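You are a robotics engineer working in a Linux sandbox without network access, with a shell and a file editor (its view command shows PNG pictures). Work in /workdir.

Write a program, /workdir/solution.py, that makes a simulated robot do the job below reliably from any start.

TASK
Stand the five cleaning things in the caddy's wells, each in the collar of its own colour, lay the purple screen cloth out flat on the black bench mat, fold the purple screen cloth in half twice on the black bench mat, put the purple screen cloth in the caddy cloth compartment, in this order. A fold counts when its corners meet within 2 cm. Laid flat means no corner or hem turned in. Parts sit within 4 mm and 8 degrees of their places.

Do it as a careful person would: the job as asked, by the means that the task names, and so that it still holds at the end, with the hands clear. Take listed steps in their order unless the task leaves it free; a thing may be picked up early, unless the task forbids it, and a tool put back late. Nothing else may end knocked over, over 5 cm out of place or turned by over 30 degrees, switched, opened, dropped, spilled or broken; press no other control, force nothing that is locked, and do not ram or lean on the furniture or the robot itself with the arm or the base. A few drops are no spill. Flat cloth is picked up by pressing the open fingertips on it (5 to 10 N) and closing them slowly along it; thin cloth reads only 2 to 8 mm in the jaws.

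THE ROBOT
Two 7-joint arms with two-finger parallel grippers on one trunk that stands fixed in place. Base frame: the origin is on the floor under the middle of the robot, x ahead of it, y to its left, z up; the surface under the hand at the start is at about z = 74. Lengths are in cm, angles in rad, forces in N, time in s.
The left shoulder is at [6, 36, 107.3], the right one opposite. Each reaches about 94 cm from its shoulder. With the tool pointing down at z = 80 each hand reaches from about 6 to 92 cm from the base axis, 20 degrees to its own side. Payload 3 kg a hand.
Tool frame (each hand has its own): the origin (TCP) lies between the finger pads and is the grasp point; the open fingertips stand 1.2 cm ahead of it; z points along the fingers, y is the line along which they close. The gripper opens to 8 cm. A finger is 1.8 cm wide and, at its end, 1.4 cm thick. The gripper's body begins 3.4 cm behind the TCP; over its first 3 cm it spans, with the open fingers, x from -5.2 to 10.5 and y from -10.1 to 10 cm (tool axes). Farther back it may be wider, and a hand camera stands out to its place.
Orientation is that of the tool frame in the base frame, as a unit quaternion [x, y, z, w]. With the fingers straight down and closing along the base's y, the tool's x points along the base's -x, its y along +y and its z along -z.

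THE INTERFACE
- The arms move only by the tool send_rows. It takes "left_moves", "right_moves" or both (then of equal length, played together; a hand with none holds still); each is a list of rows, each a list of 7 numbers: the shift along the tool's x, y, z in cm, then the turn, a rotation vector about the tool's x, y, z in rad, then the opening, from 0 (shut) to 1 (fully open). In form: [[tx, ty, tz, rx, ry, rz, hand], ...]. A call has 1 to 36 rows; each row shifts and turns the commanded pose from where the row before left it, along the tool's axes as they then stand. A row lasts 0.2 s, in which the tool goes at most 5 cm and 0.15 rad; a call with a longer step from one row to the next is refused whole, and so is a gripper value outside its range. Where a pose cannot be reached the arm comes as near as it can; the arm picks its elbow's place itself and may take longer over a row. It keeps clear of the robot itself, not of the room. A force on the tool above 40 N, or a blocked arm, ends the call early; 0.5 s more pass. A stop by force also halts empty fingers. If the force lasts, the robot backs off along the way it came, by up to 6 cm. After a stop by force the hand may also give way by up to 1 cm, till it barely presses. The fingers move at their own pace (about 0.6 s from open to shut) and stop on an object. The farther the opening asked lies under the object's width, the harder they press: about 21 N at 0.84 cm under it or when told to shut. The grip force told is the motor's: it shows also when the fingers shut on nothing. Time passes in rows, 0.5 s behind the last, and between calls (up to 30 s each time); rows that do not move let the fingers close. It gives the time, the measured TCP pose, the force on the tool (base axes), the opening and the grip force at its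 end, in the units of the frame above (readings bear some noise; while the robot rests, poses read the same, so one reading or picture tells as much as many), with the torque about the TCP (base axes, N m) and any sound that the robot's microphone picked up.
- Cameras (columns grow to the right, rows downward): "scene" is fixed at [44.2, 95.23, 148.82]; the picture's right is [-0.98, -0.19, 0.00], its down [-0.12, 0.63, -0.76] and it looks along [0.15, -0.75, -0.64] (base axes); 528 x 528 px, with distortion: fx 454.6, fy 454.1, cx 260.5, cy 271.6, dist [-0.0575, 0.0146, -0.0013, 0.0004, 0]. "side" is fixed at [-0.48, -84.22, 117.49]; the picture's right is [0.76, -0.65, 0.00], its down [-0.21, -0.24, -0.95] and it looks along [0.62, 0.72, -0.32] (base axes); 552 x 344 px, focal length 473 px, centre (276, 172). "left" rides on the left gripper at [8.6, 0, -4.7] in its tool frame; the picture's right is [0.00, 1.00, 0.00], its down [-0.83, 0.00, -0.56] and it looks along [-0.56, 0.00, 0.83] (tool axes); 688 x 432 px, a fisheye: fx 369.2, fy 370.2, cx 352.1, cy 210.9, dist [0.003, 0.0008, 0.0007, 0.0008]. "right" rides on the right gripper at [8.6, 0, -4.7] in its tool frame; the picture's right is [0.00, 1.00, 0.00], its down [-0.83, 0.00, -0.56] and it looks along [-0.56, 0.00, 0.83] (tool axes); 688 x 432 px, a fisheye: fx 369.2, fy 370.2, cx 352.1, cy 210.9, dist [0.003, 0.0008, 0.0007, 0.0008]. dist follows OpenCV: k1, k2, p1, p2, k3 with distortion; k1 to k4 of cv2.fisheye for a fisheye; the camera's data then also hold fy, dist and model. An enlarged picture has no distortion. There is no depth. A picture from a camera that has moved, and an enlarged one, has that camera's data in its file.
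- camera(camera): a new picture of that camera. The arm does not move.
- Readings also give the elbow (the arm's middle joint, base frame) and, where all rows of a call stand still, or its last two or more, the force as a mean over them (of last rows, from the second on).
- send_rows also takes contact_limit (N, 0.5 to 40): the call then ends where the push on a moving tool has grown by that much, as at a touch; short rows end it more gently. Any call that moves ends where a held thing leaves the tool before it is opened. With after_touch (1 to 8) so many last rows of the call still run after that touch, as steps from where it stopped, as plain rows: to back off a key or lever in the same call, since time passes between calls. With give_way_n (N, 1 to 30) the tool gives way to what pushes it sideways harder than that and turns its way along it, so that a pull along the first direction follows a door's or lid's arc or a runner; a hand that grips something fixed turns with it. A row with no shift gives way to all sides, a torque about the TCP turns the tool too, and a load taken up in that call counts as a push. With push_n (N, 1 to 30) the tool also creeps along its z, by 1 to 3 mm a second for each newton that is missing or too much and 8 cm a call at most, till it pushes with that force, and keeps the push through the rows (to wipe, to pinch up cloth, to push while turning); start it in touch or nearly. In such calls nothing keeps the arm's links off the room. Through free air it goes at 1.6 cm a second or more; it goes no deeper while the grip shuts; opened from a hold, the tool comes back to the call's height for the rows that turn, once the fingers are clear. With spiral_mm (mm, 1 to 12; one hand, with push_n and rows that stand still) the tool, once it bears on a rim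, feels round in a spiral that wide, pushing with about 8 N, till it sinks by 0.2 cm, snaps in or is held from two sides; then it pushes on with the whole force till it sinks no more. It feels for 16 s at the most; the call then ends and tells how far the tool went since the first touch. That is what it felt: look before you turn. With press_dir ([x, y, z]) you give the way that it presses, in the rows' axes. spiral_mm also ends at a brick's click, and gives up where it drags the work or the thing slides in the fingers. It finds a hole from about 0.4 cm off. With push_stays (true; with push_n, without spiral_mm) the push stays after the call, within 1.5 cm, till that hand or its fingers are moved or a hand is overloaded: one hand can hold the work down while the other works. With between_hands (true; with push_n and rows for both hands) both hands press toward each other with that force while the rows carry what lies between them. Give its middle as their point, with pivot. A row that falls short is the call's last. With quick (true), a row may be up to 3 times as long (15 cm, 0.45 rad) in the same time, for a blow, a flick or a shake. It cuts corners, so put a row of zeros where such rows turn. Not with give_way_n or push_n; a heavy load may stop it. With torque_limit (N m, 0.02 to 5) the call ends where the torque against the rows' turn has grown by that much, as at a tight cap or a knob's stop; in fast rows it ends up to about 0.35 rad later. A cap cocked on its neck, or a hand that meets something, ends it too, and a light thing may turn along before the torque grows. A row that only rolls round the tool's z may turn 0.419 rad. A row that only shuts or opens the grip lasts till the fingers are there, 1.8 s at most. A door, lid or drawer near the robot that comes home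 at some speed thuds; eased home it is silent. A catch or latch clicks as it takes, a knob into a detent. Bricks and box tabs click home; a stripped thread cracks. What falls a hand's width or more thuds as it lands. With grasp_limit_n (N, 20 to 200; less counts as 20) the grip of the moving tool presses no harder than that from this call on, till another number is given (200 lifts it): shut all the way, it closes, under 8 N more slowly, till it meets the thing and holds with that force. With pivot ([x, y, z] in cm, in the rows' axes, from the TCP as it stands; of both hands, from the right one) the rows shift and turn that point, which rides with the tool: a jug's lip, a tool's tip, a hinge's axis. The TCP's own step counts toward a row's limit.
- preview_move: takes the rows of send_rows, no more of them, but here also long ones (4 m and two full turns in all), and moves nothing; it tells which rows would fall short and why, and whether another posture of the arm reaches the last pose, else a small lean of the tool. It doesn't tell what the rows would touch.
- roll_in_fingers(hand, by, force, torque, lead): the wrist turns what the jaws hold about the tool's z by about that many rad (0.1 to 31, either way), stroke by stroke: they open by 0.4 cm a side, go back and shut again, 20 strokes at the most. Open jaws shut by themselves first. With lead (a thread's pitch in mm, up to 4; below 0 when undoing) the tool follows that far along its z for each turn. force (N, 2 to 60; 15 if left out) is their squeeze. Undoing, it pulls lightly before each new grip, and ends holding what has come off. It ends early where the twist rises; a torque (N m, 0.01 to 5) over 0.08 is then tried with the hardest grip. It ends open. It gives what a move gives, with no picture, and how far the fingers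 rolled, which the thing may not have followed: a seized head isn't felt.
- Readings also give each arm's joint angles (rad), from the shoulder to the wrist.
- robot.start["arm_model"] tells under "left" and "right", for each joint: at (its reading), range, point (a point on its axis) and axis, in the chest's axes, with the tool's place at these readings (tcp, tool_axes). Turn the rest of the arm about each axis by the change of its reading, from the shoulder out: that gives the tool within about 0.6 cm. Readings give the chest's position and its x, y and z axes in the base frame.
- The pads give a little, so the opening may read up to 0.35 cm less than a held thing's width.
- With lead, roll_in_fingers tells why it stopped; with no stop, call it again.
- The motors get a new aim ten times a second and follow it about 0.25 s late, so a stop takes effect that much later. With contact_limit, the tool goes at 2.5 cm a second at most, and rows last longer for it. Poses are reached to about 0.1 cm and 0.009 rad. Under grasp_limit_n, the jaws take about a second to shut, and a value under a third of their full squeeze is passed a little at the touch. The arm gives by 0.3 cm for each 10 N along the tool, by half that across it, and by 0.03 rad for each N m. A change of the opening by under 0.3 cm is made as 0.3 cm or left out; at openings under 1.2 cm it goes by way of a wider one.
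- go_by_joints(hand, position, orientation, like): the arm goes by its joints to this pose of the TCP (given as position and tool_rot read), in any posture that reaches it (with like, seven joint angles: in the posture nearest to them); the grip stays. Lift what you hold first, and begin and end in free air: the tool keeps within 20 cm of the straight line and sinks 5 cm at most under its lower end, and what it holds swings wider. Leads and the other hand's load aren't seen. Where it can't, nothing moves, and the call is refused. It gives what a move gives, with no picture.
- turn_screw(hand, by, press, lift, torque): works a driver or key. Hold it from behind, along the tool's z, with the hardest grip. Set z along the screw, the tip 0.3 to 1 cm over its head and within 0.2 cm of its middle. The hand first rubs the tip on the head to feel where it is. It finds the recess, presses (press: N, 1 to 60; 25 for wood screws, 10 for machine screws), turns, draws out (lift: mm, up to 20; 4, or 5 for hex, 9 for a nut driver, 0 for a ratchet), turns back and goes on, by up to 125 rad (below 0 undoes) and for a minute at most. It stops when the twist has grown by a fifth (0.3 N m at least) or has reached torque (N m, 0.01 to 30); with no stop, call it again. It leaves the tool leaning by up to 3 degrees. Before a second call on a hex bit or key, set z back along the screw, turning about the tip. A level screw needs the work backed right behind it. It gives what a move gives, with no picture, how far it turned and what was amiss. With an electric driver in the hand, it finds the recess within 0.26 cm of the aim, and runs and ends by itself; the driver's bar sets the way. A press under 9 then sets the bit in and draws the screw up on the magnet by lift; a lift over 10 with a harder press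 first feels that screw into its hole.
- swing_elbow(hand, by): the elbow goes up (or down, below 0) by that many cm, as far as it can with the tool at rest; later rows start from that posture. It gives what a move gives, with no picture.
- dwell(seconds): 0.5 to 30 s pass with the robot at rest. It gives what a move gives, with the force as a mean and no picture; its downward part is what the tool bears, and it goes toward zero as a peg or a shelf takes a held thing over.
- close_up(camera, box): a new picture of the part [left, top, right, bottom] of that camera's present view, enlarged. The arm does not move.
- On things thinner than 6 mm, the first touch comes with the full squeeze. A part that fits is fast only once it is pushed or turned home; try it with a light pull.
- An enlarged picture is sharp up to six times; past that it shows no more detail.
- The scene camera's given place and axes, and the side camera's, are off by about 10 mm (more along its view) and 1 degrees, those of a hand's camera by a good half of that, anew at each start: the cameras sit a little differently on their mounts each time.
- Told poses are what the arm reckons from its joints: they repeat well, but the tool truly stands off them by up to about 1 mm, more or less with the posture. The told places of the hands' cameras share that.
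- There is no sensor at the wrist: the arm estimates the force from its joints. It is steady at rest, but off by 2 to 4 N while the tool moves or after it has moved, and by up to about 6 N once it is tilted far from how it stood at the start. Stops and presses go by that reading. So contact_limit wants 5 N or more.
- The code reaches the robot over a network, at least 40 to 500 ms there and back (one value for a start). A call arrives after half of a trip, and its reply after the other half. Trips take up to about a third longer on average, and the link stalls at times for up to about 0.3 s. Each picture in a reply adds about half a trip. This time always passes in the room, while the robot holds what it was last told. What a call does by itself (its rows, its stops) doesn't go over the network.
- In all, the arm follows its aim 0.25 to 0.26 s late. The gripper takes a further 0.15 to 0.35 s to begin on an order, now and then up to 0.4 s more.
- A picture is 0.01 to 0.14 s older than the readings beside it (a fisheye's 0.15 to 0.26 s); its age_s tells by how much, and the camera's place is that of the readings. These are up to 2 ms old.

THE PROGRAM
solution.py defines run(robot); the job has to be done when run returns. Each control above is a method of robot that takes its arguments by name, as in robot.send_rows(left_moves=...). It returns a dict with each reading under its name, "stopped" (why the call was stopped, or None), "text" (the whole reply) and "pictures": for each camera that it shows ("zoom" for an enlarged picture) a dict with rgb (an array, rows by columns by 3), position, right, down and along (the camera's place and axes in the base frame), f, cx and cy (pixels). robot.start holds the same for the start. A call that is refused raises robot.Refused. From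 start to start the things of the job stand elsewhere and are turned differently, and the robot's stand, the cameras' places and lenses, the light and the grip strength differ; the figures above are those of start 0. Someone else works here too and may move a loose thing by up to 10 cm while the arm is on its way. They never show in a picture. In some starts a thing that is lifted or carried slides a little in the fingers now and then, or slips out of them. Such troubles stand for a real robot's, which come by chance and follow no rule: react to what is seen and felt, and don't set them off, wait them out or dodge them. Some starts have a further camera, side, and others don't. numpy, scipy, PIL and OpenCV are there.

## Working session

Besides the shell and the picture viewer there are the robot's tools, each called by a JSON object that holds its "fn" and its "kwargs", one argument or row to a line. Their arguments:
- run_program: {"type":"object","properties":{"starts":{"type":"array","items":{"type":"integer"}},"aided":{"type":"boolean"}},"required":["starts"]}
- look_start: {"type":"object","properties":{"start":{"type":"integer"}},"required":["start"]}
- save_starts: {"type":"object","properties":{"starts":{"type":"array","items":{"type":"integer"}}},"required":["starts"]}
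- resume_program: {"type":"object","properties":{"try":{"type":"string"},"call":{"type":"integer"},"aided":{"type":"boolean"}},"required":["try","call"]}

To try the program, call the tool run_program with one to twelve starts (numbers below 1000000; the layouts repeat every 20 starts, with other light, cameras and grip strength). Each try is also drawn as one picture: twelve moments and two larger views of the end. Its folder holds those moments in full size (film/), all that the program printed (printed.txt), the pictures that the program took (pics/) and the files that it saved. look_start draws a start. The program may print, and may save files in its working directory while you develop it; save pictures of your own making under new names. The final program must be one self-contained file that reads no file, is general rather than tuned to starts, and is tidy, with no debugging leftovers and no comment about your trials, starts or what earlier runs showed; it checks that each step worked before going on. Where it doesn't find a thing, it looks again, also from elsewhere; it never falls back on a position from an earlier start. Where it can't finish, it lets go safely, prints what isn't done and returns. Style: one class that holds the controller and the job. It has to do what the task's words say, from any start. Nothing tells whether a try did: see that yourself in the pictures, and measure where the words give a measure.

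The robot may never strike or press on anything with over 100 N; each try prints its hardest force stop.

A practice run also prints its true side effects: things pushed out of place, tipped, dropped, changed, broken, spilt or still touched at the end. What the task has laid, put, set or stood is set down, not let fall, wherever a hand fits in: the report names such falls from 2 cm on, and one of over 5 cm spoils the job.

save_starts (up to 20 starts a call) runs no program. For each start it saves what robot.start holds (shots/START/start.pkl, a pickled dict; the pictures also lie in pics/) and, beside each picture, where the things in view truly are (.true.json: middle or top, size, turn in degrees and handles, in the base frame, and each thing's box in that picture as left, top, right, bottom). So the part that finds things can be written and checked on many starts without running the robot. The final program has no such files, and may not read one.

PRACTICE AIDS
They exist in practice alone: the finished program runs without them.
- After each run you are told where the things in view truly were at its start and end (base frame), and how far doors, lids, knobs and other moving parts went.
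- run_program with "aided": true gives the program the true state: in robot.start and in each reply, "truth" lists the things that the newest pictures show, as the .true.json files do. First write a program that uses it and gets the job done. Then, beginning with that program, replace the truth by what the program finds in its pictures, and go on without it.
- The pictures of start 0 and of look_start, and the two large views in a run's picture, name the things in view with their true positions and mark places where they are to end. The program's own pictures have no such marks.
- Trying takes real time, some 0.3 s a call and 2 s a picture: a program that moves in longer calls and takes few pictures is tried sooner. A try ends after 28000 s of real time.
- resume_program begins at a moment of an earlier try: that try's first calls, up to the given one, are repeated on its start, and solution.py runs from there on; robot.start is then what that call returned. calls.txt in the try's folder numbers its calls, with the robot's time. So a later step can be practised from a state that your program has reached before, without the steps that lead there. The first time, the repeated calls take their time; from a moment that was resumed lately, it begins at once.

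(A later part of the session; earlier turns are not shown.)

```bash
cd /workdir && for f in src/*.py; do echo "#### $f"; grep -n "    def \|^class \|^def " $f; done
```

```text
#### src/00_head.py
66:class Job:
69:    def __init__(self, robot):
#### src/10_geom.py
4:    def check(condition, trouble):
9:    def unit(v):
14:    def heading(degrees):
18:    def bearing(v):
22:    def wrap(degrees, period=360.0):
26:    def tool(yaw=0.0, pitch=0.0, roll=0.0):
33:    def placed(cls, frame, x, y):
38:    def on_mat(self, x, y):
42:    def within(cls, frame, points, half):
48:    def at_height(points, height):
#### src/20_motion.py
3:    def call(self, name, **arguments):
11:    def position(self, hand):
14:    def orientation(self, hand):
17:    def width(self, hand):
20:    def force(self, hand):
23:    def azimuth(self, hand, position):
26:    def stance(self, hand):
33:    def easy_yaw(self, hand, position, yaw, period=360.0):
38:    def reaches(self, hand, position, stance, margin=0.0):
47:    def track(self, step, turn, paths):
67:    def move(self, step=3.8, turn=7.0, rest=0, options=None, **paths):
86:    def rows(self, hand, poses):
92:    def send(self, rows, **options):
97:    def go(self, hand, position, stance=None, opening=None, **how):
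100:    def arrived(self, hand, position, stance, within):
104:    def settle(self, hand, position, stance):
111:    def travel(self, hand, position, stance, opening=None, level=92.0):
120:    def repose(self, name, **arguments):
127:    def raise_elbow(self, hand):
135:    def twist(self, hand):
140:    def park(self, hand, opening=1.0):
149:    def use(self, hand):
#### src/30_camera.py
3:    def view(self, camera, picture):
11:    def look(self, camera):
14:    def camera_pose(self, view, mount=None):
19:    def project(self, view, points, mount=None):
31:    def rays(self, view, pixels):
42:    def on_level(self, view, pixels, height=BENCH):
48:    def in_picture(view, pixels, margin=2):
53:    def sample(image, pixels):
57:    def clear_of_fingers(self, view, pixels):
64:    def from_above(self, view, image, low, high, cell, height=BENCH):
71:    def grey(view):
76:    def find_mat(self, views):
107:    def mat_edges(self, view, reach):
126:    def fit_mounts(self, views):
130:        def misfit(values):
149:    def survey(self):
#### src/40_things.py
3:    def balanced(self, view):
6:    def coloured(self, view, colour):
13:    def tint(self, view, colour):
18:    def outline(self, view, thing, foot, axis, beyond=0.0):
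39:    def trace(self, view, tint, thing, foot, axis, reach):
54:    def fit_pose(self, views, thing, pose_of, values, stiffness, reaches=(0.5, 0.3, 0.2)):
59:        def misfit(trial):
69:    def resting(self, thing, values):
78:    def capless(self, view, thing, foot, axis):
87:    def on_bench(self, point):
93:    def find_thing(self, view, name, near=None):
102:        def shifted(guess):
132:    def well(self, thing, caddy=None):
135:    def find_caddy(self, view):
156:    def fit_caddy(self, view, stiffness=0.3):
163:        def misfit(trial):
183:    def seated(self, view, thing):
#### src/50_stock.py
3:    def surface(self, thing, foot, axis):
11:    def fixtures(self):
22:    def neighbours(self, name):
25:    def obstacles(self, name):
28:    def clearance(self, position, stance, gap, points):
37:    def hang(self, stance):
42:    def grip(self, hand, thing, found, stance):
54:    def stances(self, hand, thing, found):
65:    def grasps(self, hand, name, found):
80:    def free_spot(self, held, pitch):
92:    def scan(self, hand):
101:    def note_heap(self, view):
109:    def outlooks(self, near):
117:    def look_out(self, hand, position, stance):
122:    def search(self, name, near):
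129:    def pick(self, hand, name, stance):
162:    def roll_free(self, hand, name, middle, width, stance):
176:    def let_go(self, hand, opening):
182:    def holding(self, hand, held):
185:    def check_grip(self, hand, held, view):
189:        def pose_of(values):
200:    def hand_for(self, held, foot, stance):
204:    def carry(self, hand, held, route, stance):
222:    def lower(self, hand, held, level, step):
231:    def foot_of(self, hand, held):
234:    def turn(self, hand, held):
247:    def set_down(self, hand, held):
268:    def insert(self, held):
288:    def locate_caddy(self):
304:    def advance(self, name, shift=False):
337:    def find_things(self):
344:    def stock_caddy(self):
#### src/60_clothsee.py
4:    def cloth_shape(self, view):
26:    def corners(self, shape):
50:    def rectangle(self, shape):
69:    def side(self, box, way):
74:    def form(self, box, slack=0.0):
85:    def waviness(self, box, way):
91:    def shading(self, view, origin, ways, spans, blur):
98:    def neat(self, box, slack):
103:    def hem_depth(self, view, point, inward):
110:    def trailing(self, shape, direction):
118:    def roughness(self, view, corner):
123:    def best_corner(self, shape):
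128:    def hem_ends(self, shape):
#### src/70_cloth.py
4:    def spot(self, depth, across=0.0, height=BENCH):
8:    def leaning(self, yaw, lean, toward):
12:    def pose_at(self, hand, position, yaw):
17:    def can_take(self, hand, corner, hem):
23:    def overlook(self, hand, point, height=40.0):
34:    def find_cloth(self, height=46.0):
50:    def has_cloth(self, *hands):
53:    def apart(self):
56:    def hover(self, poses, gap):
63:    def touch(self, poses, gap, force):
71:    def gather(self, hands, gap, toward):
82:    def nip(self, hands, gap, toward=(0.0, 0.0)):
91:    def pinch(self, poses, gap, toward=(0.0, 0.0)):
95:    def lift_off(self, *hands):
98:    def release(self, *hands, gap=4.0):
103:    def take(self, hand, corner, hem, along=1.3, across=3.2, gap=4.0):
119:    def tow(self, step=2.5, **paths):
123:    def lead(self, hand, points, yaw, step=2.5):
127:    def lead_both(self, points, apart, yaws=(-90, 90), step=2.5):
132:    def pause(self):
136:    def stretch(self, most):
141:    def let_down(self):
154:    def part(self):
162:    def toss(self, shape, attempt):
184:    def free_corner(self, hand, point, way):
189:    def hold_across(self, first):
202:    def hold_along(self):
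220:    def take_hem(self, ends):
229:    def lay(self):
248:    def draw_back(self, box):
265:    def smooth(self, box):
#### src/80_fold.py
4:    def pair(self, middle, line, apart, lean=0.0, splay=(0.0, 0.0)):
10:    def tow_pair(self, pairs, step=1.5):
13:    def withdraw(self):
20:    def fold_once(self, box):
31:    def draw_over_edge(self, apart, start, end, splay=(0.0, 0.0)):
39:    def push_back(self, hem, inward, force):
57:    def stand_on_lower_layer(self, box):
72:    def fold_again(self, box):
85:    def in_compartment(self, across, height):
88:    def grip_roll(self, place, lean):
97:    def stow(self, box):
110:    def shown(self, box, slack):
118:    def next_step(self, box, tried):
129:    def spread(self, shape, attempt):
142:    def do_cloth(self):
#### src/90_run.py
4:    def work(self):
16:    def give_up(self, trouble):
30:def run(robot):
```

```bash
cd /workdir && cat src/00_head.py src/60_clothsee.py src/80_fold.py src/90_run.py
```

```text
"""Stock the screen-care caddy: five things into their wells, then spread, fold and stow the cloth."""
import re
from types import SimpleNamespace

import cv2
import numpy as np
from scipy import ndimage
from scipy.optimize import least_squares
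from scipy.spatial.distance import cdist
from scipy.spatial.transform import Rotation

HANDS = ("left", "right")
SIDE = {"left": 1.0, "right": -1.0}
UP = np.array([0.0, 0.0, 1.0])
BENCH = 74.0                      # height of the bench top
TIP = 1.2                         # fingertips ahead of the TCP
HEEL = np.array([0.9, 0.0, TIP])  # the fingertips' edge on the camera's side, in the tool's axes
MAT = np.array([45.5, 58.0])      # depth and width of the bench mat
FRONT = 25.5                      # from the mat's middle to the bench's front edge
WALL = 31.5                       # from the mat's middle to the wall behind the bench
EDGES = ((0, -1), (0, 1), (1, -1), (1, 1))

COLLAR_TOP = 77.1
WELL_FLOOR = 74.5
WELL_ROW = 9.85                   # from the caddy's middle to its row of wells
CADDY = np.array([25.6, 20.0])
COMPARTMENT = -2.6                # from the caddy's middle to that of its cloth compartment

# The five things, in the order in which the hand still fits in between them. hue and spread are
# in degrees; shape lists (height, radius) from the foot up and is coloured up to `painted`, above
# which it is light (cap 1) or dark (cap -1); grip is the height at which the left hand, which has to
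# fit in between the wells, and the right hand hold the thing, and width its width there; well is the
# place of its well along the row and collar the collar's radius.
THINGS = {
    "green polish jar": SimpleNamespace(
        hue=142, spread=45, pale=0.2, shape=[(0, 1.88), (4.3, 1.88), (5.8, 1.9)],
        heel=0.2, label=(1.6, 3.9), painted=4.4, cap=1, grip=(5.0, 4.0), width=3.8, well=-0.17, collar=2.06),
    "yellow swab tube": SimpleNamespace(
        hue=43, spread=11, pale=0.42, shape=[(0, 1.13), (6.9, 1.13), (8.0, 1.15)],
        heel=0.17, label=(3.5, 5.7), painted=6.8, cap=1, grip=(7.4, 6.0), width=2.3, well=-4.23, collar=1.36),
    "red screen brush": SimpleNamespace(
        hue=1, spread=10, pale=0.42, shape=[(0, 0.92), (5.3, 0.92), (5.6, 0.82), (6.6, 0.82), (8.0, 1.05), (9.0, 0.5)],
        heel=0.17, label=(0, 0), painted=5.68, cap=1, grip=(7.7, 7.7), width=2.1, well=3.61, collar=1.16),
    "orange dust blower": SimpleNamespace(
        hue=19, spread=8, pale=0.45,
        shape=[(0, 1.32), (3.5, 1.32), (4.6, 1.69), (6.2, 1.69), (7.7, 0.6), (7.75, 0.48), (10.4, 0.22)],
        heel=0.17, label=(0, 0), painted=7.7, cap=-1, grip=(9.2, 9.2), width=0.9, well=-7.76, collar=1.6),
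    "blue screen spray": SimpleNamespace(
        hue=221, spread=11, pale=0.45,
        shape=[(0, 1.58), (7.5, 1.58), (8.5, 0.97), (9.7, 0.95), (9.75, 0.63), (11.0, 0.63)],
        heel=0.17, label=(3.2, 5.5), painted=8.47, cap=1, grip=(9.8, 9.8), width=1.9, well=7.39, collar=1.8),
}
CLOTH = 31.4                      # side of the square cloth
PRESS = 7.0                       # with which the fingertips pinch it up
CELL = 0.2                        # of the maps of the cloth
CLOTH_STEPS = ("lay the cloth out flat", "fold it in half", "fold it in half again", "put it in its compartment")
PURPLE = SimpleNamespace(hue=279, spread=28, pale=0.2)

# Points inside a gripper's body, its camera and its wrist, in the tool's axes.
HAND_BODY = np.array([[x, y, z] for x in (-2, 2) for y in np.linspace(-8.5, 8.5, 6) for z in (-5, -9)]
                     + [[8.6, 0, -5], [6, 0, -9], [-5, 0, -12], [2, 0, -14], [-2, 0, -19], [2, 0, -19]], float)

Unfinished = RuntimeError           # raised where a step cannot be completed


class Job:
    """The arm controller, the vision and the steps of the job."""

    def __init__(self, robot):
        self.robot = robot
        self.state = dict(robot.start)
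        self.shoulder = {h: np.add(self.state["chest position"], self.state["arm_model"][h]["point"][0]) for h in HANDS}
        self.opening = {h: min(1.0, self.state[h + "_grip_width"] / 8) for h in HANDS}
        self.drift = {h: 0.0 for h in HANDS}
        self.mount = {h: np.zeros(6) for h in HANDS}
        self.balance = {h: np.ones(3) for h in HANDS}
        self.mat = None
        self.caddy = None
        self.seen = {}
        self.last_place = {}
        self.misses = 0
        self.held = None
        self.stocked = []
        self.stage = 0
        self.ways = []
        self.cloth_place = None
        self.heap = np.zeros((0, 3))


    # ------------------------------------------------------------------ seeing the cloth

    def cloth_shape(self, view):
        """The cloth's outline on the bench, counter-clockwise and evenly spaced, or None."""
        low = self.on_mat(-32, -62)
        mask, seen = self.from_above(view, self.coloured(view, PURPLE).astype(np.float32), low, low + [64, 130], CELL, BENCH + 0.1)
        mask = ndimage.binary_opening(ndimage.binary_closing(seen & (mask > 0.5), iterations=2))
        contours, _ = cv2.findContours(mask.astype(np.uint8), cv2.RETR_EXTERNAL, cv2.CHAIN_APPROX_NONE)
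        contour = max(contours, key=cv2.contourArea, default=None)
        if contour is None or cv2.contourArea(contour) * CELL ** 2 < 6:
            return None
        cells = contour[:, 0, ::-1]
        points = ndimage.gaussian_filter1d(low + cells * CELL, 1.2, axis=0, mode="wrap")
        if cv2.contourArea(points.astype(np.float32), oriented=True) < 0:
            points, cells = points[::-1], cells[::-1]
        sure = ~ndimage.binary_dilation(~seen, iterations=3)[tuple(cells.T)]
        run = np.r_[0, np.cumsum(np.linalg.norm(np.diff(points, axis=0), axis=1))]
        even = np.arange(0, run[-1], CELL)
        points = np.column_stack([np.interp(even, run, column) for column in points.T])
        shape = SimpleNamespace(view=view, points=points, sure=np.interp(even, run, sure) > 0.99,
                                area=cv2.contourArea(contour) * CELL ** 2, middle=low + np.argwhere(mask).mean(0) * CELL)
        shape.corners = self.corners(shape)
        return shape

    def corners(self, shape):
        """The outline's pointed places, each with its two edges and how far it is from a flat right angle."""
        points, reach = shape.points, int(2.5 / CELL)
        before, after = points - np.roll(points, reach, 0), np.roll(points, -reach, 0) - points
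        turn = np.degrees(np.arctan2(before[:, 0] * after[:, 1] - before[:, 1] * after[:, 0], np.sum(before * after, 1)))
        found = []
        for k in np.flatnonzero((turn == ndimage.maximum_filter1d(turn, 2 * reach, mode="wrap")) & (turn > 35)):
            arcs = [(k + way * np.arange(int(0.7 / CELL), int(4.5 / CELL))) % len(points) for way in (1, -1)]
            if not shape.sure[np.r_[k, arcs[0][:12], arcs[1][:12]]].all():
                continue
            middles = np.array([points[arc].mean(0) for arc in arcs])
            edges = np.array([np.linalg.svd(points[arc] - middle)[2][0] for arc, middle in zip(arcs, middles)])
            edges *= np.sign(np.sum(edges * (middles - points[k]), 1))[:, None]
            normals = edges[:, ::-1] * [-1, 1]
            angle = np.degrees(np.arccos(np.clip(edges[0] @ edges[1], -1, 1)))
            if not 15 < angle < 150:
                continue
            tip = np.linalg.solve(normals, np.sum(normals * middles, 1))
            waviness = max(np.std((points[arc] - middle) @ normal) for arc, middle, normal in zip(arcs, middles, normals))
            blunt = np.linalg.norm(points - tip, axis=1).min()
            found.append(SimpleNamespace(tip=tip if blunt < 0.6 else points[k], edges=edges, inward=self.unit(edges.sum(0)),
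                                         angle=angle, index=k, flaw=abs(angle - 88) / 20 + waviness / 0.15 + blunt / 0.6))
        return found

    def rectangle(self, shape):
        """The least rectangle round an outline: its size and how much of it is filled; also the four
        points where the cloth's hems would meet, and how far the outline stays from each of them."""
        box = cv2.boxPoints(cv2.minAreaRect(shape.points.astype(np.float32))).astype(float)
        ends = box[np.argsort(box @ self.heading(self.mat[2]))].reshape(2, 2, 2)
        corners = np.array([end[np.argsort(-end[:, 1])] for end in ends])
        depth, width = corners[1, 0] - corners[0, 0], corners[0, 0] - corners[0, 1]
        size = np.linalg.norm([depth, width], axis=1)
        tips = []
        for corner in corners.reshape(4, 2):
            ways = self.unit([depth, width])
            ways *= np.sign(ways @ (box.mean(0) - corner))[:, None]
            local = (shape.points - corner) @ ways.T
            hems = [local[(np.abs(local[:, 1 - k] - 5.5) < 2) & (local[:, k] < size[k] / 2), k] for k in (0, 1)]
            tips.append(corner + [np.median(hem) if len(hem) else 0.0 for hem in hems] @ ways)
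        return SimpleNamespace(tips=np.array(tips), size=size, inward=self.unit(depth), leftward=self.unit(width),
                               middle=box.mean(0), filled=shape.area / size.prod(), shape=shape,
                               gaps=cdist(tips, shape.points).min(1))

    def side(self, box, way):
        """The middle of that side of a rectangle's cloth which faces a way."""
        offsets = box.shape.points - box.middle
        return box.middle + way * np.median((offsets @ way)[(np.abs(offsets @ [-way[1], way[0]]) < 3.5) & (offsets @ way > 0)])

    def form(self, box, slack=0.0):
        """1, 2 or 3 where a rectangle is the cloth laid flat, neatly folded once or neatly folded twice; else 0."""
        for form, size, over, filled, gap in ((1, (CLOTH, CLOTH), 3.2, 0.945, 1.1),
                                              (2, (CLOTH / 2, CLOTH), 2.4, 0.935, 1.2),
                                              (3, (CLOTH / 2, CLOTH / 2), 2.55, 0.9, (1.8, 1.8, 2.6, 1.8))):
            excess = box.size - size
            if (-0.5 < excess.min() and excess.sum() < over + slack and box.filled > filled - slack / 100
                    and np.all(box.gaps - slack < gap)):
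                return form
        return 0

    def waviness(self, box, way):
        """How far the side of a folded packet that faces a way strays from a straight line."""
        along, out = np.transpose((box.shape.points - box.middle) @ np.transpose([[-way[1], way[0]], way]))
        side = (np.abs(along) < 6.3) & (out > 0)
        return np.ptp(out[side] - np.polyval(np.polyfit(along[side], out[side], 1), along[side]))

    def shading(self, view, origin, ways, spans, blur):
        """How steeply the cloth's shading changes, as it does at ridges and hems, on a grid along two ways."""
        steps = np.stack(np.meshgrid(*(np.arange(*span, 0.25) for span in spans)), -1)
        pixels = self.project(view, self.at_height(origin + steps @ ways, BENCH + 0.1))
        shade = np.log(self.sample(cv2.GaussianBlur(self.grey(view), (0, 0), blur), pixels) + 5)
        return steps, np.hypot(*np.gradient(shade, 0.25))

    def neat(self, box, slack):
        """Whether a packet on the mat shows no stray corner at its hems and no ridge that would draw one in."""
        _, slopes = self.shading(box.shape.view, box.middle, np.array([box.inward, box.leftward]), ((-6.5, 4.5), (-5.0, 6.0)), 2.9)
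        return self.waviness(box, -box.inward) < 0.42 + slack / 2 and np.percentile(slopes, 98) < 0.17 + slack / 8

    def hem_depth(self, view, point, inward):
        """How far inward from a point the cloth begins, seen between the open fingers."""
        depth, across = np.arange(-1.5, 4.5, 0.04), np.linspace(-1.2, 1.2, 15)
        pixels = self.project(view, self.at_height(self.placed([*point, self.bearing(inward)], *np.meshgrid(depth, across)), BENCH + 0.1))
        tint = self.sample(self.tint(view, PURPLE), pixels).mean(0)
        return depth[np.argmax(tint > 0.3 * np.percentile(tint, 80))]

    def trailing(self, shape, direction):
        """The well formed corner that lies farthest in a direction, or else the outline's farthest point."""
        tip = shape.points[np.argmax(shape.points @ direction)]
        inward = self.bearing(shape.points[np.linalg.norm(shape.points - tip, axis=1) < 6].mean(0) - tip)
        blunt = SimpleNamespace(tip=tip, edges=self.heading(inward + np.array([-45, 45])).T, angle=90, flaw=3.5)
        corners = [c for c in shape.corners if c.tip @ direction > tip @ direction - 4 and c.angle < 125]
        return max([*corners, blunt], key=lambda c: c.tip @ direction - 2 * c.flaw)

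    def roughness(self, view, corner):
        """How much the shading shows of folds or other layers just inside a corner."""
        steps, slopes = self.shading(view, corner.tip, corner.edges, [(0.8, 6.5)] * 2, 1.0)
        return np.percentile(slopes[steps.sum(-1) < 8], 90)

    def best_corner(self, shape):
        """The corner that lies flattest and freest of those which the right hand can take, or None."""
        rated = [(c.flaw + self.roughness(shape.view, c) / 0.15, c) for c in shape.corners if self.can_take("right", c, 1)]
        return min((option for option in rated if option[0] < 3.3), key=lambda option: option[0], default=(0, None))[1]

    def hem_ends(self, shape):
        """Two clean corners with a whole hem between them, the one for the left hand first, or None. A cloth
        that lies nearly flat is rather taken so that it turns over, which brings up what is tucked under it."""
        options = []
        for a, b in ((a, b) for a in shape.corners for b in shape.corners if max(a.flaw, b.flaw) < 2.0):
            way, line = self.unit(a.tip - b.tip), self.bearing(a.tip - b.tip)
            hem = int(np.argmax(a.edges @ -way))
            if (-2.4 < np.linalg.norm(a.tip - b.tip) - CLOTH < 1.5 and min(a.edges[hem] @ -way, b.edges[1 - hem] @ way) > 0.95
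                    and -25 < line < 140 and self.can_take("left", a, hem) and self.can_take("right", b, 1 - hem)):
                options.append((a.flaw + b.flaw + abs(line - 90) / 60 + 1.5 * (hem != (shape.area > 900)), (a, b)))
        return min(options, key=lambda option: option[0], default=(0, None))[1]

    # ------------------------------------------------------------------ folding and stowing the cloth

    def pair(self, middle, line, apart, lean=0.0, splay=(0.0, 0.0)):
        """Poses of two hands that hold a fold whose line runs from the right hand to the left one. Both lean
        their fingers by lean to the left of that line, and by splay toward each other."""
        return {h: (middle + SIDE[h] * apart / 2 * self.at_height(self.heading(line), 0.0),
                    (line - 90 - SIDE[h] * 90, pitch, -SIDE[h] * lean)) for h, pitch in zip(HANDS, splay)}

    def tow_pair(self, pairs, step=1.5):
        self.tow(step, **{h: [pair[h] for pair in pairs] for h in HANDS})

    def withdraw(self):
        """Let go of a fold and draw the fingers out along it before they are lifted, so that they take nothing along."""
        line = self.unit(self.position("left") - self.position("right"))
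        self.move(rest=3, **{h: [(self.position(h) + 0.3 * UP, None, 3.0 / 8)] for h in HANDS})
        self.move(step=1.0, **{h: [(self.position(h) + SIDE[h] * 3.5 * line + UP,)] for h in HANDS})
        self.lift_off(*HANDS)

    def fold_once(self, box):
        """Lift the flat cloth by the line across its middle and draw it, doubled, over the bench's edge onto the mat."""
        line = self.bearing(box.leftward)
        poses = {h: (self.side(box, SIDE[h] * box.leftward) - SIDE[h] * 2.0 * box.leftward, (line - 90 - SIDE[h] * 90, 0, 0))
                 for h in HANDS}
        self.hover(poses, 4.5)
        self.check(self.pinch(poses, 4.5), "the cloth's sides could not be pinched")
        apart, middle = self.apart(), (self.position("left") + self.position("right")) / 2
        self.tow_pair([self.pair(self.at_height(middle, 93.0), line, apart)])
        self.draw_over_edge(apart, -3.0, max(21.5, 58.5 - self.spot(0)[0]))

    def draw_over_edge(self, apart, start, end, splay=(0.0, 0.0)):
        """Lower a hanging fold before the bench and draw it over the edge onto the mat, from one depth to
        another, so that its own weight keeps both halves smooth."""
        way = ((start, 93.0, 10), (start, 83.0, 12), (5, 77.5, 12), (9, 76.3, 22), (end, 76.0, 22))
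        self.tow_pair([self.pair(self.spot(depth, 0, height), self.mat[2] + 90, apart, lean, splay) for depth, height, lean in way])
        self.withdraw()
        self.cloth_place = self.spot(end - 6.5)[:2]

    def push_back(self, hem, inward, force):
        """Push the upper layer back from the open hem with the pressed fingertips, until their heels are over the
        lower layer. Where that one comes along, both are slid back and False is returned."""
        start, depths = self.position("right"), []
        for _ in range(4):
            heel = self.position("right") + self.orientation("right") @ HEEL
            depths.append((self.hem_depth(self.look("right"), hem, inward), (heel[:2] - hem) @ inward))
            missing, moved = depths[-1][0] + 0.5 - depths[-1][1], np.subtract(depths[-1], depths[0])
            if missing < 0.15:
                return True
            if len(depths) > 3 or moved[0] > 0.75 * moved[1] + 0.1:
                break
            goal = self.position("right") + min(missing, 1.6) * self.at_height(inward, 0.0)
            self.move(step=0.3, rest=1, options={"push_n": force}, right=[(None,), (goal,)])
        self.go("right", self.at_height(start, self.position("right")[2]), step=0.3, rest=1, options={"push_n": force})
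        self.go("right", self.position("right") + 3 * UP, step=1.0)
        return False

    def stand_on_lower_layer(self, box):
        """Rock the right hand's fingertips onto the lower hem of the folded cloth, as a pinch holds only the layer
        that it stands on; the upper one then rides on it."""
        hem, line = self.side(box, -box.inward), self.bearing(box.inward)
        self.use("right")
        self.hover({"right": (hem, (line, -2.5, 0))}, 4.5)
        for depth, force in ((0.05, 5), (0.4, 3.5), (0.9, 4)):
            self.touch({"right": (hem + depth * box.inward, (line, -2.5, 0))}, 4.5, force)
            if self.push_back(hem, box.inward, force):
                heel = self.position("right") + self.orientation("right") @ HEEL
                self.move(turn=3.0, rest=2, options={"push_n": 5},
                          right=[(heel - self.tool(line, pitch) @ HEEL, (line, pitch, 0)) for pitch in (6, 12, 18)])
                return
        raise Unfinished("the lower layer could not be bared")

    def fold_again(self, box):
        """Lift the folded strip by the line across its middle and draw it, doubled again, onto the mat."""
        line = self.bearing(box.inward)
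        self.stand_on_lower_layer(box)
        crease = {"left": (self.side(box, box.inward) - 1.3 * box.inward, (line - 180, 10, 0))}
        self.hover(crease, 4.5)
        self.touch(crease, 4.5, PRESS)
        self.check(self.nip(HANDS, 4.5), "the folded cloth could not be pinched")
        apart, middle = self.apart(), (self.position("left") + self.position("right")) / 2
        self.tow_pair([self.pair(self.at_height(middle, 93.0), turned, apart, 0, (10, 15)) for turned in np.linspace(line + 10, 90, 9)])
        self.draw_over_edge(apart, max(-5.5, 27.0 - self.spot(0)[0]), 21.5, (10, 15))
        self.part()

    def in_compartment(self, across, height):
        return self.at_height(self.placed(self.caddy, COMPARTMENT, across), height)

    def grip_roll(self, place, lean):
        """Pinch the packet's last fold, leaning so that one finger runs on the mat and the other stands on the cloth."""
        shape = self.overlook("left", place, 30.0)
        self.check(shape and self.form(self.rectangle(shape), 1.0) == 3, "the packet no longer lay as it was left")
        box = self.rectangle(shape)
        poses = {"left": (self.side(box, box.inward) + (lean / 15 - 0.7) * box.inward, (self.bearing(box.inward) - 90, 0, -lean))}
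        self.hover(poses, 4.0)
        return self.pinch(poses, 4.0, -box.inward)

    def stow(self, box):
        """Grip the packet by its last fold and trail it round, over the caddy's wall, into the compartment."""
        self.locate_caddy()
        self.check(any(self.grip_roll(box.middle, lean) for lean in (8, 13, 5, 10)), "the packet could not be gripped")
        start, yaw = self.position("left"), self.caddy[2]
        bend = [(self.at_height(start + [ahead, aside, 0], height), (yaw + turned - 90, 0, -12))
                for ahead, aside, height, turned in ((1.5, 0, 79.0, 0), (4, 2, 80.0, 22), (5, 6, 80.5, 48), (4.5, 11, 81.0, 72))]
        run = [(self.in_compartment(across, height), (yaw, 0, -12)) for across, height in ((-14, 81.3), (-8, 82.0), (2, 79.0), (7.3, 77.0))]
        self.tow(1.2, left=bend + run)
        self.go("left", self.in_compartment(6.5, 77.0), None, 0.2, rest=3)
        self.lift_off("left")
        self.cloth_place = self.in_compartment(0, BENCH)[:2]

    def shown(self, box, slack):
        """How many of the cloth's steps look done."""
        if self.within([*self.in_compartment(0, BENCH)[:2], self.caddy[2]], box.shape.points, 10.2).all():
            square = 15.0 < box.size.min() and box.size.max() < 18.2 + slack and box.filled > 0.89 - slack / 20
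            return 4 if square and max(self.waviness(box, -way) for way in (box.inward, box.leftward)) < 1.15 + slack else 0
        form = self.form(box, slack) if self.within(self.mat, box.shape.points, MAT / 2 + 0.2).all() else 0
        return form if form < 3 or self.neat(box, slack) else 0

    def next_step(self, box, tried):
        """The step that follows from how the cloth lies, or None where it has to be laid out anew."""
        flat = self.form(box, 1.5) == 1
        depths = box.shape.points[:, 0] - self.spot(0)[0]
        if depths.min() < (2.8 if flat else 0.8) and depths.max() < (36 if flat else 33) and tried.count(self.draw_back) < 2:
            return self.draw_back
        if flat and box.gaps.max() > (0.8, 1.1, np.inf)[tried.count(self.smooth)]:
            return self.smooth
        step = (None, self.fold_once, self.fold_again, self.stow)[self.stage]
        return step if tried.count(step) < 2 else None

    def spread(self, shape, attempt):
        """Lay the cloth out: by a whole hem where one shows, else from a free corner, else from a heap.
        Neither of the first two is tried more than a few times running."""
        ends = self.hem_ends(shape) if shape.area > 450 and self.ways.count("hem") < 3 else None
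        corner = self.best_corner(shape) if attempt and self.ways.count("corner") < 3 else None
        self.ways = [*self.ways[-2:], "hem" if ends else "corner" if corner else "heap"]
        if ends:
            self.take_hem(ends)
        else:
            self.hold_across(corner or self.toss(shape, attempt))
            self.hold_along()
        self.lay()

    def do_cloth(self):
        """Look at the cloth and do what follows from how it lies, until it is stowed."""
        attempts, tried, step = 0, [], None
        while True:
            box = self.rectangle(self.find_cloth(34.0 if step in (self.fold_once, self.fold_again, self.stow) else 46.0))
            shown = self.shown(box, np.clip(0.07 * (attempts - 5), 0.0, 0.8))
            self.stage = shown if shown <= self.stage + 1 else 0
            if self.stage == len(CLOTH_STEPS):
                return
            step = self.next_step(box, tried)
            self.check(step or attempts < 18, "the cloth did not come to lie as it should")
            try:
                if step:
                    tried.append(step)
                    step(box)
                else:
                    attempts, tried, self.stage = attempts + 1, [], 0
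                    self.spread(box.shape, attempts - 1)
            except Unfinished as trouble:
                print(f"Trying again, as {trouble}.")
                self.let_down()

    # ------------------------------------------------------------------ the job

    def work(self):
        self.survey()
        self.find_things()
        self.stock_caddy()
        self.cloth_place = self.heap[:, :2].mean(0) if len(self.heap) else None
        self.do_cloth()
        self.heap = np.zeros((0, 3))
        self.locate_caddy()
        self.stock_caddy()
        for hand in HANDS:
            self.park(hand)

    def give_up(self, trouble):
        """Tell what is not done, put down whatever is held and take the hands away."""
        undone = [f"stand the {name} in its well" for name in THINGS if name not in self.stocked] + list(CLOTH_STEPS[self.stage:])
        print(f"Stopped because {trouble}. Not done: {'; '.join(undone) or 'the last look at the caddy'}.")
        try:
            if self.held and self.holding(self.held.hand, self.held):
                self.set_down(self.held.hand, self.held)
            self.let_down()
            for hand in HANDS:
                self.park(hand)
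        except Unfinished as further:
            print(f"The hands could not be taken away: {further}.")


def run(robot):
    job = Job(robot)
    try:
        job.work()
    except Unfinished as trouble:
        job.give_up(trouble)
```

```bash
cd /workdir && cat src/70_cloth.py; cat pl.py pcol.py pget.py last.py
```

```text
    # ------------------------------------------------------------------ handling the cloth

    def spot(self, depth, across=0.0, height=BENCH):
        """A point at a depth from the bench's front edge, across from the lane that both hands reach well."""
        return self.at_height(self.on_mat(depth - FRONT, np.clip(-self.mat[1] - 2, -8.0, 4.0) + across), height)

    def leaning(self, yaw, lean, toward):
        """The stance at a yaw in which the fingers lean toward a bearing."""
        return (yaw, *(lean * self.heading(toward - yaw)))

    def pose_at(self, hand, position, yaw):
        """A position with the stance at this yaw that leans least and still reaches it."""
        stances = [self.leaning(yaw, lean, self.azimuth(hand, position)) for lean in (0, 4, -4, 8, -8, 12, -12, 16, 20)]
        return np.array(position, float), next((s for s in stances if self.reaches(hand, position, s, 0.7)), stances[0])

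    def can_take(self, hand, corner, hem):
        """Whether a corner lies on the bench where a hand, in line with one of its hems, gets both fingertips onto it."""
        point = self.at_height(corner.tip + 3 * corner.inward, BENCH + 2)
        position, stance = self.pose_at(hand, point, self.easy_yaw(hand, point, self.bearing(corner.edges[hem])))
        return corner.tip[0] > self.spot(0.5)[0] and self.reaches(hand, position, stance, 0.7) and abs(stance[2]) < 5

    def overlook(self, hand, point, height=40.0):
        """The cloth's outline, seen from nearly straight above a point, or None."""
        for pitch in (-25, -15, -5, 5, 15):
            sight = self.heading(pitch + 27)
            eye = self.at_height(point, BENCH) + height * np.array([-sight[1], 0, sight[0]])
            position = eye - self.tool(0, pitch) @ [8.6, 0, -4.7]
            if self.reaches(hand, position, (0, pitch), 1.0):
                break
        self.travel(hand, position, (0, pitch), 0.2)
        return self.cloth_shape(self.look(hand))

    def find_cloth(self, height=46.0):
        """The cloth's outline, looked for first where it was left and then all over the bench."""
        for place in (self.cloth_place, self.spot(21), self.on_mat(-3, -41), self.on_mat(-3, 35)):
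            shape = None
            for _ in range(0 if place is None else 3):
                hand = "left" if place[1] > self.spot(21, 6)[1] else "right"
                self.use(hand)
                shape = self.overlook(hand, place, height)
                if not shape or shape.sure.mean() > 0.99:
                    break
                place, height = shape.middle, 46.0
            if shape:
                self.cloth_place = shape.middle
                return shape
        raise Unfinished("the cloth was not found")

    def has_cloth(self, *hands):
        return all(0.07 < self.width(hand) < 1.5 and self.opening[hand] == 0 for hand in hands)

    def apart(self):
        return float(np.linalg.norm(self.position("left") - self.position("right")))

    def hover(self, poses, gap):
        """Bring one or both hands over their poses; two of them turn before they come near each other."""
        if len(poses) == 2:
            self.move(**{h: [(self.at_height(p, 92.0) + [0, SIDE[h] * max(17 - abs(p[1] - self.spot(0)[1]), 0), 0], s, gap / 8)]
                         for h, (p, s) in poses.items()})
        self.move(**{h: [(self.at_height(p, 89.0), s, gap / 8)] for h, (p, s) in poses.items()})

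    def touch(self, poses, gap, force):
        """Set the fingertips of one or both hands, gap apart, down on the cloth."""
        self.move(step=2.0, **{h: [(self.at_height(p, BENCH + 4.8), s, gap / 8)] for h, (p, s) in poses.items()})
        self.check(all(self.arrived(h, self.at_height(p, BENCH + 4.8), s, 0.6) for h, (p, s) in poses.items()),
                   "a hand did not reach the cloth")
        self.move(step=0.8, options={"contact_limit": 8}, **{h: [(self.at_height(p, BENCH + TIP + 0.65),)] for h, (p, _) in poses.items()})
        self.send({h: [[0.0] * 6 + [gap / 8]] * 2 for h in poses}, push_n=force)

    def gather(self, hands, gap, toward):
        """Close the pressed fingertips slowly; the finger on the side `toward` stays in place."""
        for _ in range(3):
            gaps = np.r_[gap, np.arange(gap - 0.4, 1.3, -0.4), [g for g in (0.9, 0.45) if g < gap], [0.0] * 4]
            ways = {h: self.at_height(toward, 0.0) @ self.orientation(h) / 2 for h in hands}
            rows = {h: [[*(ways[h] * shut).tolist(), 0.0, 0.0, 0.0, g / 8] for g, shut in zip(gaps, -np.diff(np.r_[gap, gaps]))]
                    for h in hands}
            if not self.send(rows, push_n=PRESS):
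                return
            gap = max(0.0, *(self.width(h) for h in hands))

    def nip(self, hands, gap, toward=(0.0, 0.0)):
        """Gather the cloth under the pressed fingertips and lift it a little; returns whether the hands hold it."""
        self.gather(hands, gap, toward)
        self.move(step=0.6, rest=1, **{h: [(self.position(h) + 1.3 * UP, None, 0.0)] for h in hands})
        if self.has_cloth(*hands):
            return True
        self.release(*hands)
        return False

    def pinch(self, poses, gap, toward=(0.0, 0.0)):
        self.touch(poses, gap, PRESS)
        return self.nip(poses, gap, toward)

    def lift_off(self, *hands):
        self.move(step=2.0, **{h: [(self.at_height(self.position(h), max(89.0, self.position(h)[2])),)] for h in hands})

    def release(self, *hands, gap=4.0):
        """Open the fingers where they are and lift them off."""
        self.move(rest=3, **{h: [(None, None, gap / 8)] for h in hands})
        self.lift_off(*hands)

    def take(self, hand, corner, hem, along=1.3, across=3.2, gap=4.0):
        """Pinch the cloth at a corner, a little along one of its hems, closing along the other."""
        for attempt in range(3):
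            yaw = self.easy_yaw(hand, corner.tip, self.bearing(corner.edges[hem]))
            if not -185 < SIDE[hand] * (yaw - self.azimuth(hand, corner.tip)) < 95:
                yaw -= 180 * np.sign(yaw)
            self.travel(hand, *self.pose_at(hand, self.at_height(corner.tip, 89.0), yaw), 0.2)
            shape = self.cloth_shape(self.look(hand))
            self.check(shape and cdist([corner.tip], shape.points).min() < 2.0, "the cloth's corner was not where it had been seen")
            corner = min((c for c in shape.corners if np.linalg.norm(c.tip - corner.tip) < 2.5), key=lambda c: c.flaw, default=corner)
            yaw += self.wrap(self.bearing(corner.edges[hem]) - yaw, 180)
            point = corner.tip + (along + 0.3 * attempt) * corner.edges[hem] + (across + 0.5 * attempt) * corner.edges[1 - hem]
            if self.pinch({hand: self.pose_at(hand, self.at_height(point, BENCH + 2), yaw)}, gap + 0.8 * attempt):
                return
        raise Unfinished("the cloth's corner could not be pinched")

    def tow(self, step=2.5, **paths):
        """Lead the held cloth along a path for each hand."""
        self.check(not self.move(step=step, rest=1, **paths) and self.has_cloth(*paths), "the cloth was lost on the way")

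    def lead(self, hand, points, yaw, step=2.5):
        """Lead the cloth with one hand through points given as (depth, across, height)."""
        self.tow(step, **{hand: [self.pose_at(hand, self.spot(*point), yaw) for point in points]})

    def lead_both(self, points, apart, yaws=(-90, 90), step=2.5):
        """The same with both hands side by side; the points are for the middle between them."""
        self.tow(step, **{hand: [self.pose_at(hand, self.spot(depth, across + SIDE[hand] * apart / 2, height), yaw)
                                 for depth, across, height in points] for hand, yaw in zip(HANDS, yaws)})

    def pause(self):
        """Let the hanging cloth come to rest."""
        self.call("dwell", seconds=1.5)

    def stretch(self, most):
        """Draw the hands apart until the cloth between them is taut; returns how far apart they are."""
        self.go("left", self.position("left") + [0, max(most - self.apart(), 0.1), 0], step=0.25, options={"contact_limit": 5})
        return self.apart()

    def let_down(self):
        """Lower whatever cloth the hands still hold onto the mat, let go, and take the hands away."""
        hands = [hand for hand in HANDS if self.has_cloth(hand)]
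        if hands:
            middle = np.mean([self.position(hand) for hand in hands], axis=0)
            if middle[2] > 80 or middle[0] < self.spot(3)[0]:
                goal = self.spot(18, 0, 78.5)
                shifts = [self.at_height(goal, max(middle[2], 86.0)) - middle, goal - middle]
                self.move(step=2.5, **{hand: [(self.position(hand) + shift,) for shift in shifts] for hand in hands})
                self.cloth_place = goal[:2]
            self.release(*hands)
        self.part()

    def part(self):
        """Lift both hands and take them to their own sides."""
        self.lift_off(*HANDS)
        if self.apart() < 34:
            self.move(**{h: [(self.position(h) + [0, SIDE[h] * 14, 3],)] for h in HANDS})

    # ------------------------------------------------------------------ laying the cloth out

    def toss(self, shape, attempt):
        """Take the cloth up at one place and trail it out on the mat, so that the corner farthest from there lies
        free. Returns that corner."""
        reach = shape.points - shape.middle
        farthest = np.argmax(np.linalg.norm(reach, axis=1)) + attempt * len(reach) // 4
        point = shape.middle + reach[farthest % len(reach)] * (0.55 if attempt and self.within(self.mat, shape.middle, MAT / 2) else 0.0)
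        hand = "right" if self.reaches("right", self.at_height(point, BENCH + TIP), (0, 0), 0.5) else "left"
        self.use(hand)
        pose = self.pose_at(hand, self.at_height(point, BENCH + 3.5), 0)
        self.travel(hand, self.at_height(pose[0], 90.0), pose[1], 0.75)
        self.go(hand, pose[0], step=1.0, options={"contact_limit": 6})
        self.move(rest=3, **{hand: [(None, None, 0.0)]})
        self.check(self.has_cloth(hand) or self.pinch({hand: pose}, 5.0), "the cloth could not be taken up")
        self.cloth_place = self.spot(19, -6)[:2]
        start = -34 if hand == "right" else -10
        self.tow(3.0, **{hand: [self.pose_at(hand, point, 0) for point in (self.at_height(pose[0], 112.0), self.spot(19, start, 114.0))]})
        self.pause()
        self.lead(hand, [(19, start, 106.0), (19, 5, 80.0), (19, 11, 78.0)], 0, 3.0)
        self.release(hand)
        self.use("right")
        return self.free_corner("right", self.spot(21, -10), -90)

    def free_corner(self, hand, point, way):
        shape = self.overlook(hand, point)
        self.check(shape, "the cloth was not where it had been laid")
        return self.trailing(shape, self.heading(way))

    def hold_across(self, first):
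        """Get two opposite corners into the hands: trailed by one, the cloth shows the other at its end."""
        self.use("right")
        self.take("right", first, 1)
        self.cloth_place = self.spot(17, -16)[:2]
        across = self.position("right")[1] - self.spot(0)[1]
        self.lead("right", [(19, across / 2, 100.0), (17, 7, 121.0)], 135, 3.5)
        self.pause()
        self.lead("right", [(17, 7, 118.5), (17, -2, 114.5), (17, -12, 109.0), (17, -35, 83.0), (17, -42, 77.5)], 135, 3.0)
        corner = self.free_corner("left", self.spot(17, -6), 90)
        self.check(np.linalg.norm(corner.tip - self.position("right")[:2]) > 33.0, "the opposite corner did not lie free")
        self.take("left", corner, 1, 1.5, 6.5)

    def hold_along(self):
        """Trail the cloth by its diagonal, which shows a third corner, and move the left hand to that one."""
        yaws = (self.stance("left")[0] + self.wrap(-45 - self.stance("left")[0], 180), 135)
        near = max(4.0, 36.0 - self.spot(0)[0])
        self.cloth_place = self.spot(near + 18)[:2]
        self.lead_both([(17, -10, 96.0), (near + 4, -1, 103.0)], np.clip(self.apart() - 4, 24, 28), yaws, 3.0)
        apart = self.stretch(40.0) - 1.2
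        self.check(apart > 31.0, "the cloth was not held by opposite corners")
        self.pause()
        self.lead_both([(near + depth, -1, height) for depth, height in ((0, 102.0), (0, 98.5), (6, 95.5), (11, 91.5), (23, 80.0), (27, 78.0))],
                       apart, yaws)
        self.release("left")
        self.go("right", None, self.leaning(135, 24, 80))
        corner = self.free_corner("left", self.spot(near + 14), 195)
        hem = self.position("right")[:2] - corner.tip
        self.check(21 < np.linalg.norm(hem) < 32, "no neighbouring corner lay free")
        self.take("left", corner, int(np.argmax(corner.edges @ hem)))

    def take_hem(self, ends):
        """Take two neighbouring corners, one in each hand, and turn the hem between them across the bench."""
        self.use("right")
        for hand, corner, other in (("right", ends[1], ends[0]), ("left", ends[0], ends[1])):
            self.take(hand, corner, int(np.argmax(corner.edges @ (other.tip - corner.tip))))
        line, middle = self.bearing(ends[0].tip - ends[1].tip), (self.position("left") + self.position("right")) / 2
        middles = np.linspace(self.at_height(middle, 92.0), self.spot(22, 0, 98.0), 6)
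        self.tow_pair([self.pair(middle, turned, 25.0, 0, (12, 12)) for middle, turned in zip(middles, np.linspace(line, 90, 6))], 2.5)

    def lay(self):
        """Lay the cloth down toward the robot. Where enough of it lies on the mat, the hem that was held
        is let go over the bench's edge, where it unfolds."""
        self.cloth_place = self.spot(19)[:2]
        self.lead_both([(22, 0, 98.0), (20, 0, 109.0)], np.clip(self.apart() - 2, 21, 22), step=3.0)
        apart = self.stretch(28.5) - 0.7
        self.check(apart > 22.0, "the cloth was not held by the ends of a hem")
        self.pause()
        self.lead_both([(34, 0, 109.0), (34, 0, 105.5), (27, 0, 102.0), (21, 0, 97.5), (6, 0, 82.0)], apart, step=2.0)
        view = self.look("left")
        band = [self.spot(depth, across) for depth in (17, 18, 19) for across in range(-9, 10)]
        self.check(np.mean(self.sample(self.coloured(view, PURPLE), self.project(view, band))) > 0.7, "the cloth did not hang open")
        self.lead_both([(5, 0, 81.0), (-3, 0, 77.5)], apart, step=2.0)
        self.release(*HANDS)
        self.use("right")
        shape = self.overlook("right", self.spot(15), 42.0)
        self.check(shape, "the cloth was not where it had been laid")
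        self.draw_back(self.rectangle(shape))

    def draw_back(self, box):
        """Press on the cloth's far side and slide it back from the bench's edge onto the mat, which smooths it."""
        points = ndimage.gaussian_filter1d(box.shape.points, 2, axis=0, mode="wrap")
        places = {h: points[np.argmax(points @ [1.0, SIDE[h]])] - [2.4, SIDE[h] * 2.8] for h in HANDS}
        spread = places["left"] - places["right"]
        if spread[1] < 22.5 or abs(spread[0]) > 8:
            far = np.median(points[points[:, 0] > points[:, 0].max() - 2], axis=0)
            places = {"left" if far[1] > self.spot(0)[1] else "right": far + 4 * self.unit(box.shape.middle - far)}
            self.use(*places)
        poses = {h: self.pose_at(h, self.at_height(place, BENCH + 2), -SIDE[h] * 30) for h, place in places.items()}
        self.hover(poses, 0.0)
        self.touch(poses, 0.0, 6.5)
        goals = {h: self.pose_at(h, [self.spot(35.0)[0], *self.position(h)[1:]], -SIDE[h] * 30) for h in poses}
        self.move(step=0.7, rest=1, options={"push_n": 6.5}, **{h: [goal] for h, goal in goals.items()})
        self.part()
        self.cloth_place = self.spot(22)[:2]

    def smooth(self, box):
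        """Brush the corners that are curled in outward with a shut fingertip."""
        for tip in box.tips[box.gaps > 0.75]:
            hand, out = "left" if tip[1] > box.middle[1] else "right", self.unit(tip - box.middle)
            yaw = self.wrap(self.bearing(out) + SIDE[hand] * 20, 180) - SIDE[hand] * 20
            end, stance = self.pose_at(hand, self.at_height(tip, BENCH + TIP + 0.4), yaw)
            start = end - 7.0 * self.at_height(out, 0.0)
            self.use(hand)
            self.travel(hand, start + 3 * UP, stance, 0.0)
            self.move(step=0.4, rest=2, options={"contact_limit": 8}, **{hand: [(start,), (end,)]})
            self.lift_off(hand)
"""views and a calibrated Job from a plain run's pictures"""
from dev import *
def pviews(j,d):
    out={}
    for f in sorted(glob.glob(d+'/pics/*.png'),key=lambda f:int(os.path.basename(f).split('_')[0])):
        k,cam=os.path.basename(f)[:-4].split('_')[:2]
        if cam in('left','right') and int(k)>0: out[int(k)]=(cam,f)
    return out
def pview(j,cam,f,gap=1.6):
    p=json.load(open(f[:-4]+'.json')); p['rgb']=np.array(Image.open(f).convert('RGB'))
    v=j.view(cam,p); v.gap=gap; return v
def pjob(J,d):
    j=J.Job(Fake(0)); pv=pviews(j,d); c=d+'/cal.pk'
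    if os.path.exists(c): j.mat,j.mount,j.balance,j.caddy=pickle.load(open(c,'rb')); return j,pv
    it=iter(pv.values())
    j.look=lambda h: pview(j,*next(it),8.0)
    j.move=lambda *a,**k: None
    j.survey(); j.find_caddy(j.look('left'))
    pickle.dump((j.mat,j.mount,j.balance,j.caddy),open(c,'wb')); return j,pv
"""collect packet views (mat and compartment) with true spread into packets.pk"""
from pl import *
import re
J=load(); out=[]
for n in (57,58,60,62,63):
  for d in runs(n):
    for f in sorted(glob.glob(d+'/v[0-9]*.pkl')):
        v=loadview(f); t=[x for x in v.state.get('truth',[]) if 'purple' in x['name']]
        if not t or v.caddy is None: continue
        t=t[0]; c=np.array(t['own_corners'])
        if np.ptp(c,axis=0).max()<9 and 0.23<t.get('lies_open',0)<0.33 and v.origin[2]>100:
            j=J.Job(Fake(0)); j.mount,j.mat,j.balance,j.caddy=v.mount,v.mat,v.balance,v.caddy
            sh=j.cloth_shape(v)
            if not sh or sh.sure.mean()<0.99: continue
            b=j.rectangle(sh)
            if b.size.min()<14.5 or b.size.max()>20: continue
            out.append(dict(tag=f"{n}/{d.split('start')[-1]}/{os.path.basename(f)[1:4]}{v.camera[0]}",f=f,spread=J.cdist(c,c).max(),dz=np.ptp(c[:,2]),stowed=b.middle[1]>j.mat[1]+30))
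for n in map(int,sys.argv[1:]):
  for d in runs(n):
    j,pv=pjob(J,d); txt=open(d+'/printed.txt').read()
    for k,(cam,f) in pv.items():
        v=pview(j,cam,f)
        if v.origin[2]<100 or k<150: continue
        sh=j.cloth_shape(v)
        if not sh or sh.sure.mean()<0.99: continue
        b=j.rectangle(sh)
        if b.size.min()<14.5 or b.size.max()>20 or b.filled<0.85: continue
        out.append(dict(tag=f"{n}/{d.split('start')[-1]}/{k}{cam[0]}",f=f,d=d,cam=cam,spread=-1,dz=-1,stowed=b.middle[1]>j.mat[1]+30))
pickle.dump(out,open('packets.pk','wb')); print(len(out))
from pl import *
def packets(J):
    for p in pickle.load(open('/workdir/packets.pk','rb')):
        if 'd' in p: j,_=pjob(J,p['d']); v=pview(j,p['cam'],p['f'])
        else:
            v=loadview(p['f']); j=J.Job(Fake(0)); j.mount,j.mat,j.balance,j.caddy=v.mount,v.mat,v.balance,v.caddy
        yield p,j,v,j.rectangle(j.cloth_shape(v))
import sys,glob,os,cv2,numpy as np
from tools import sheet
from PIL import Image
n=sys.argv[1]; k=int(sys.argv[2]); ims=[];labs=[]
for s in sys.argv[3:]:
    fs=sorted(glob.glob(f'runs/{n}_start{s}/pics/*.png'),key=lambda f:int(os.path.basename(f).split('_')[0]))
    for f in fs[-k:]:
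        ims.append(np.array(Image.open(f).convert('RGB'))); labs.append(s+' '+os.path.basename(f))
sheet(ims,k,'v/a.png',min(1,1900/688/k),labs)
```

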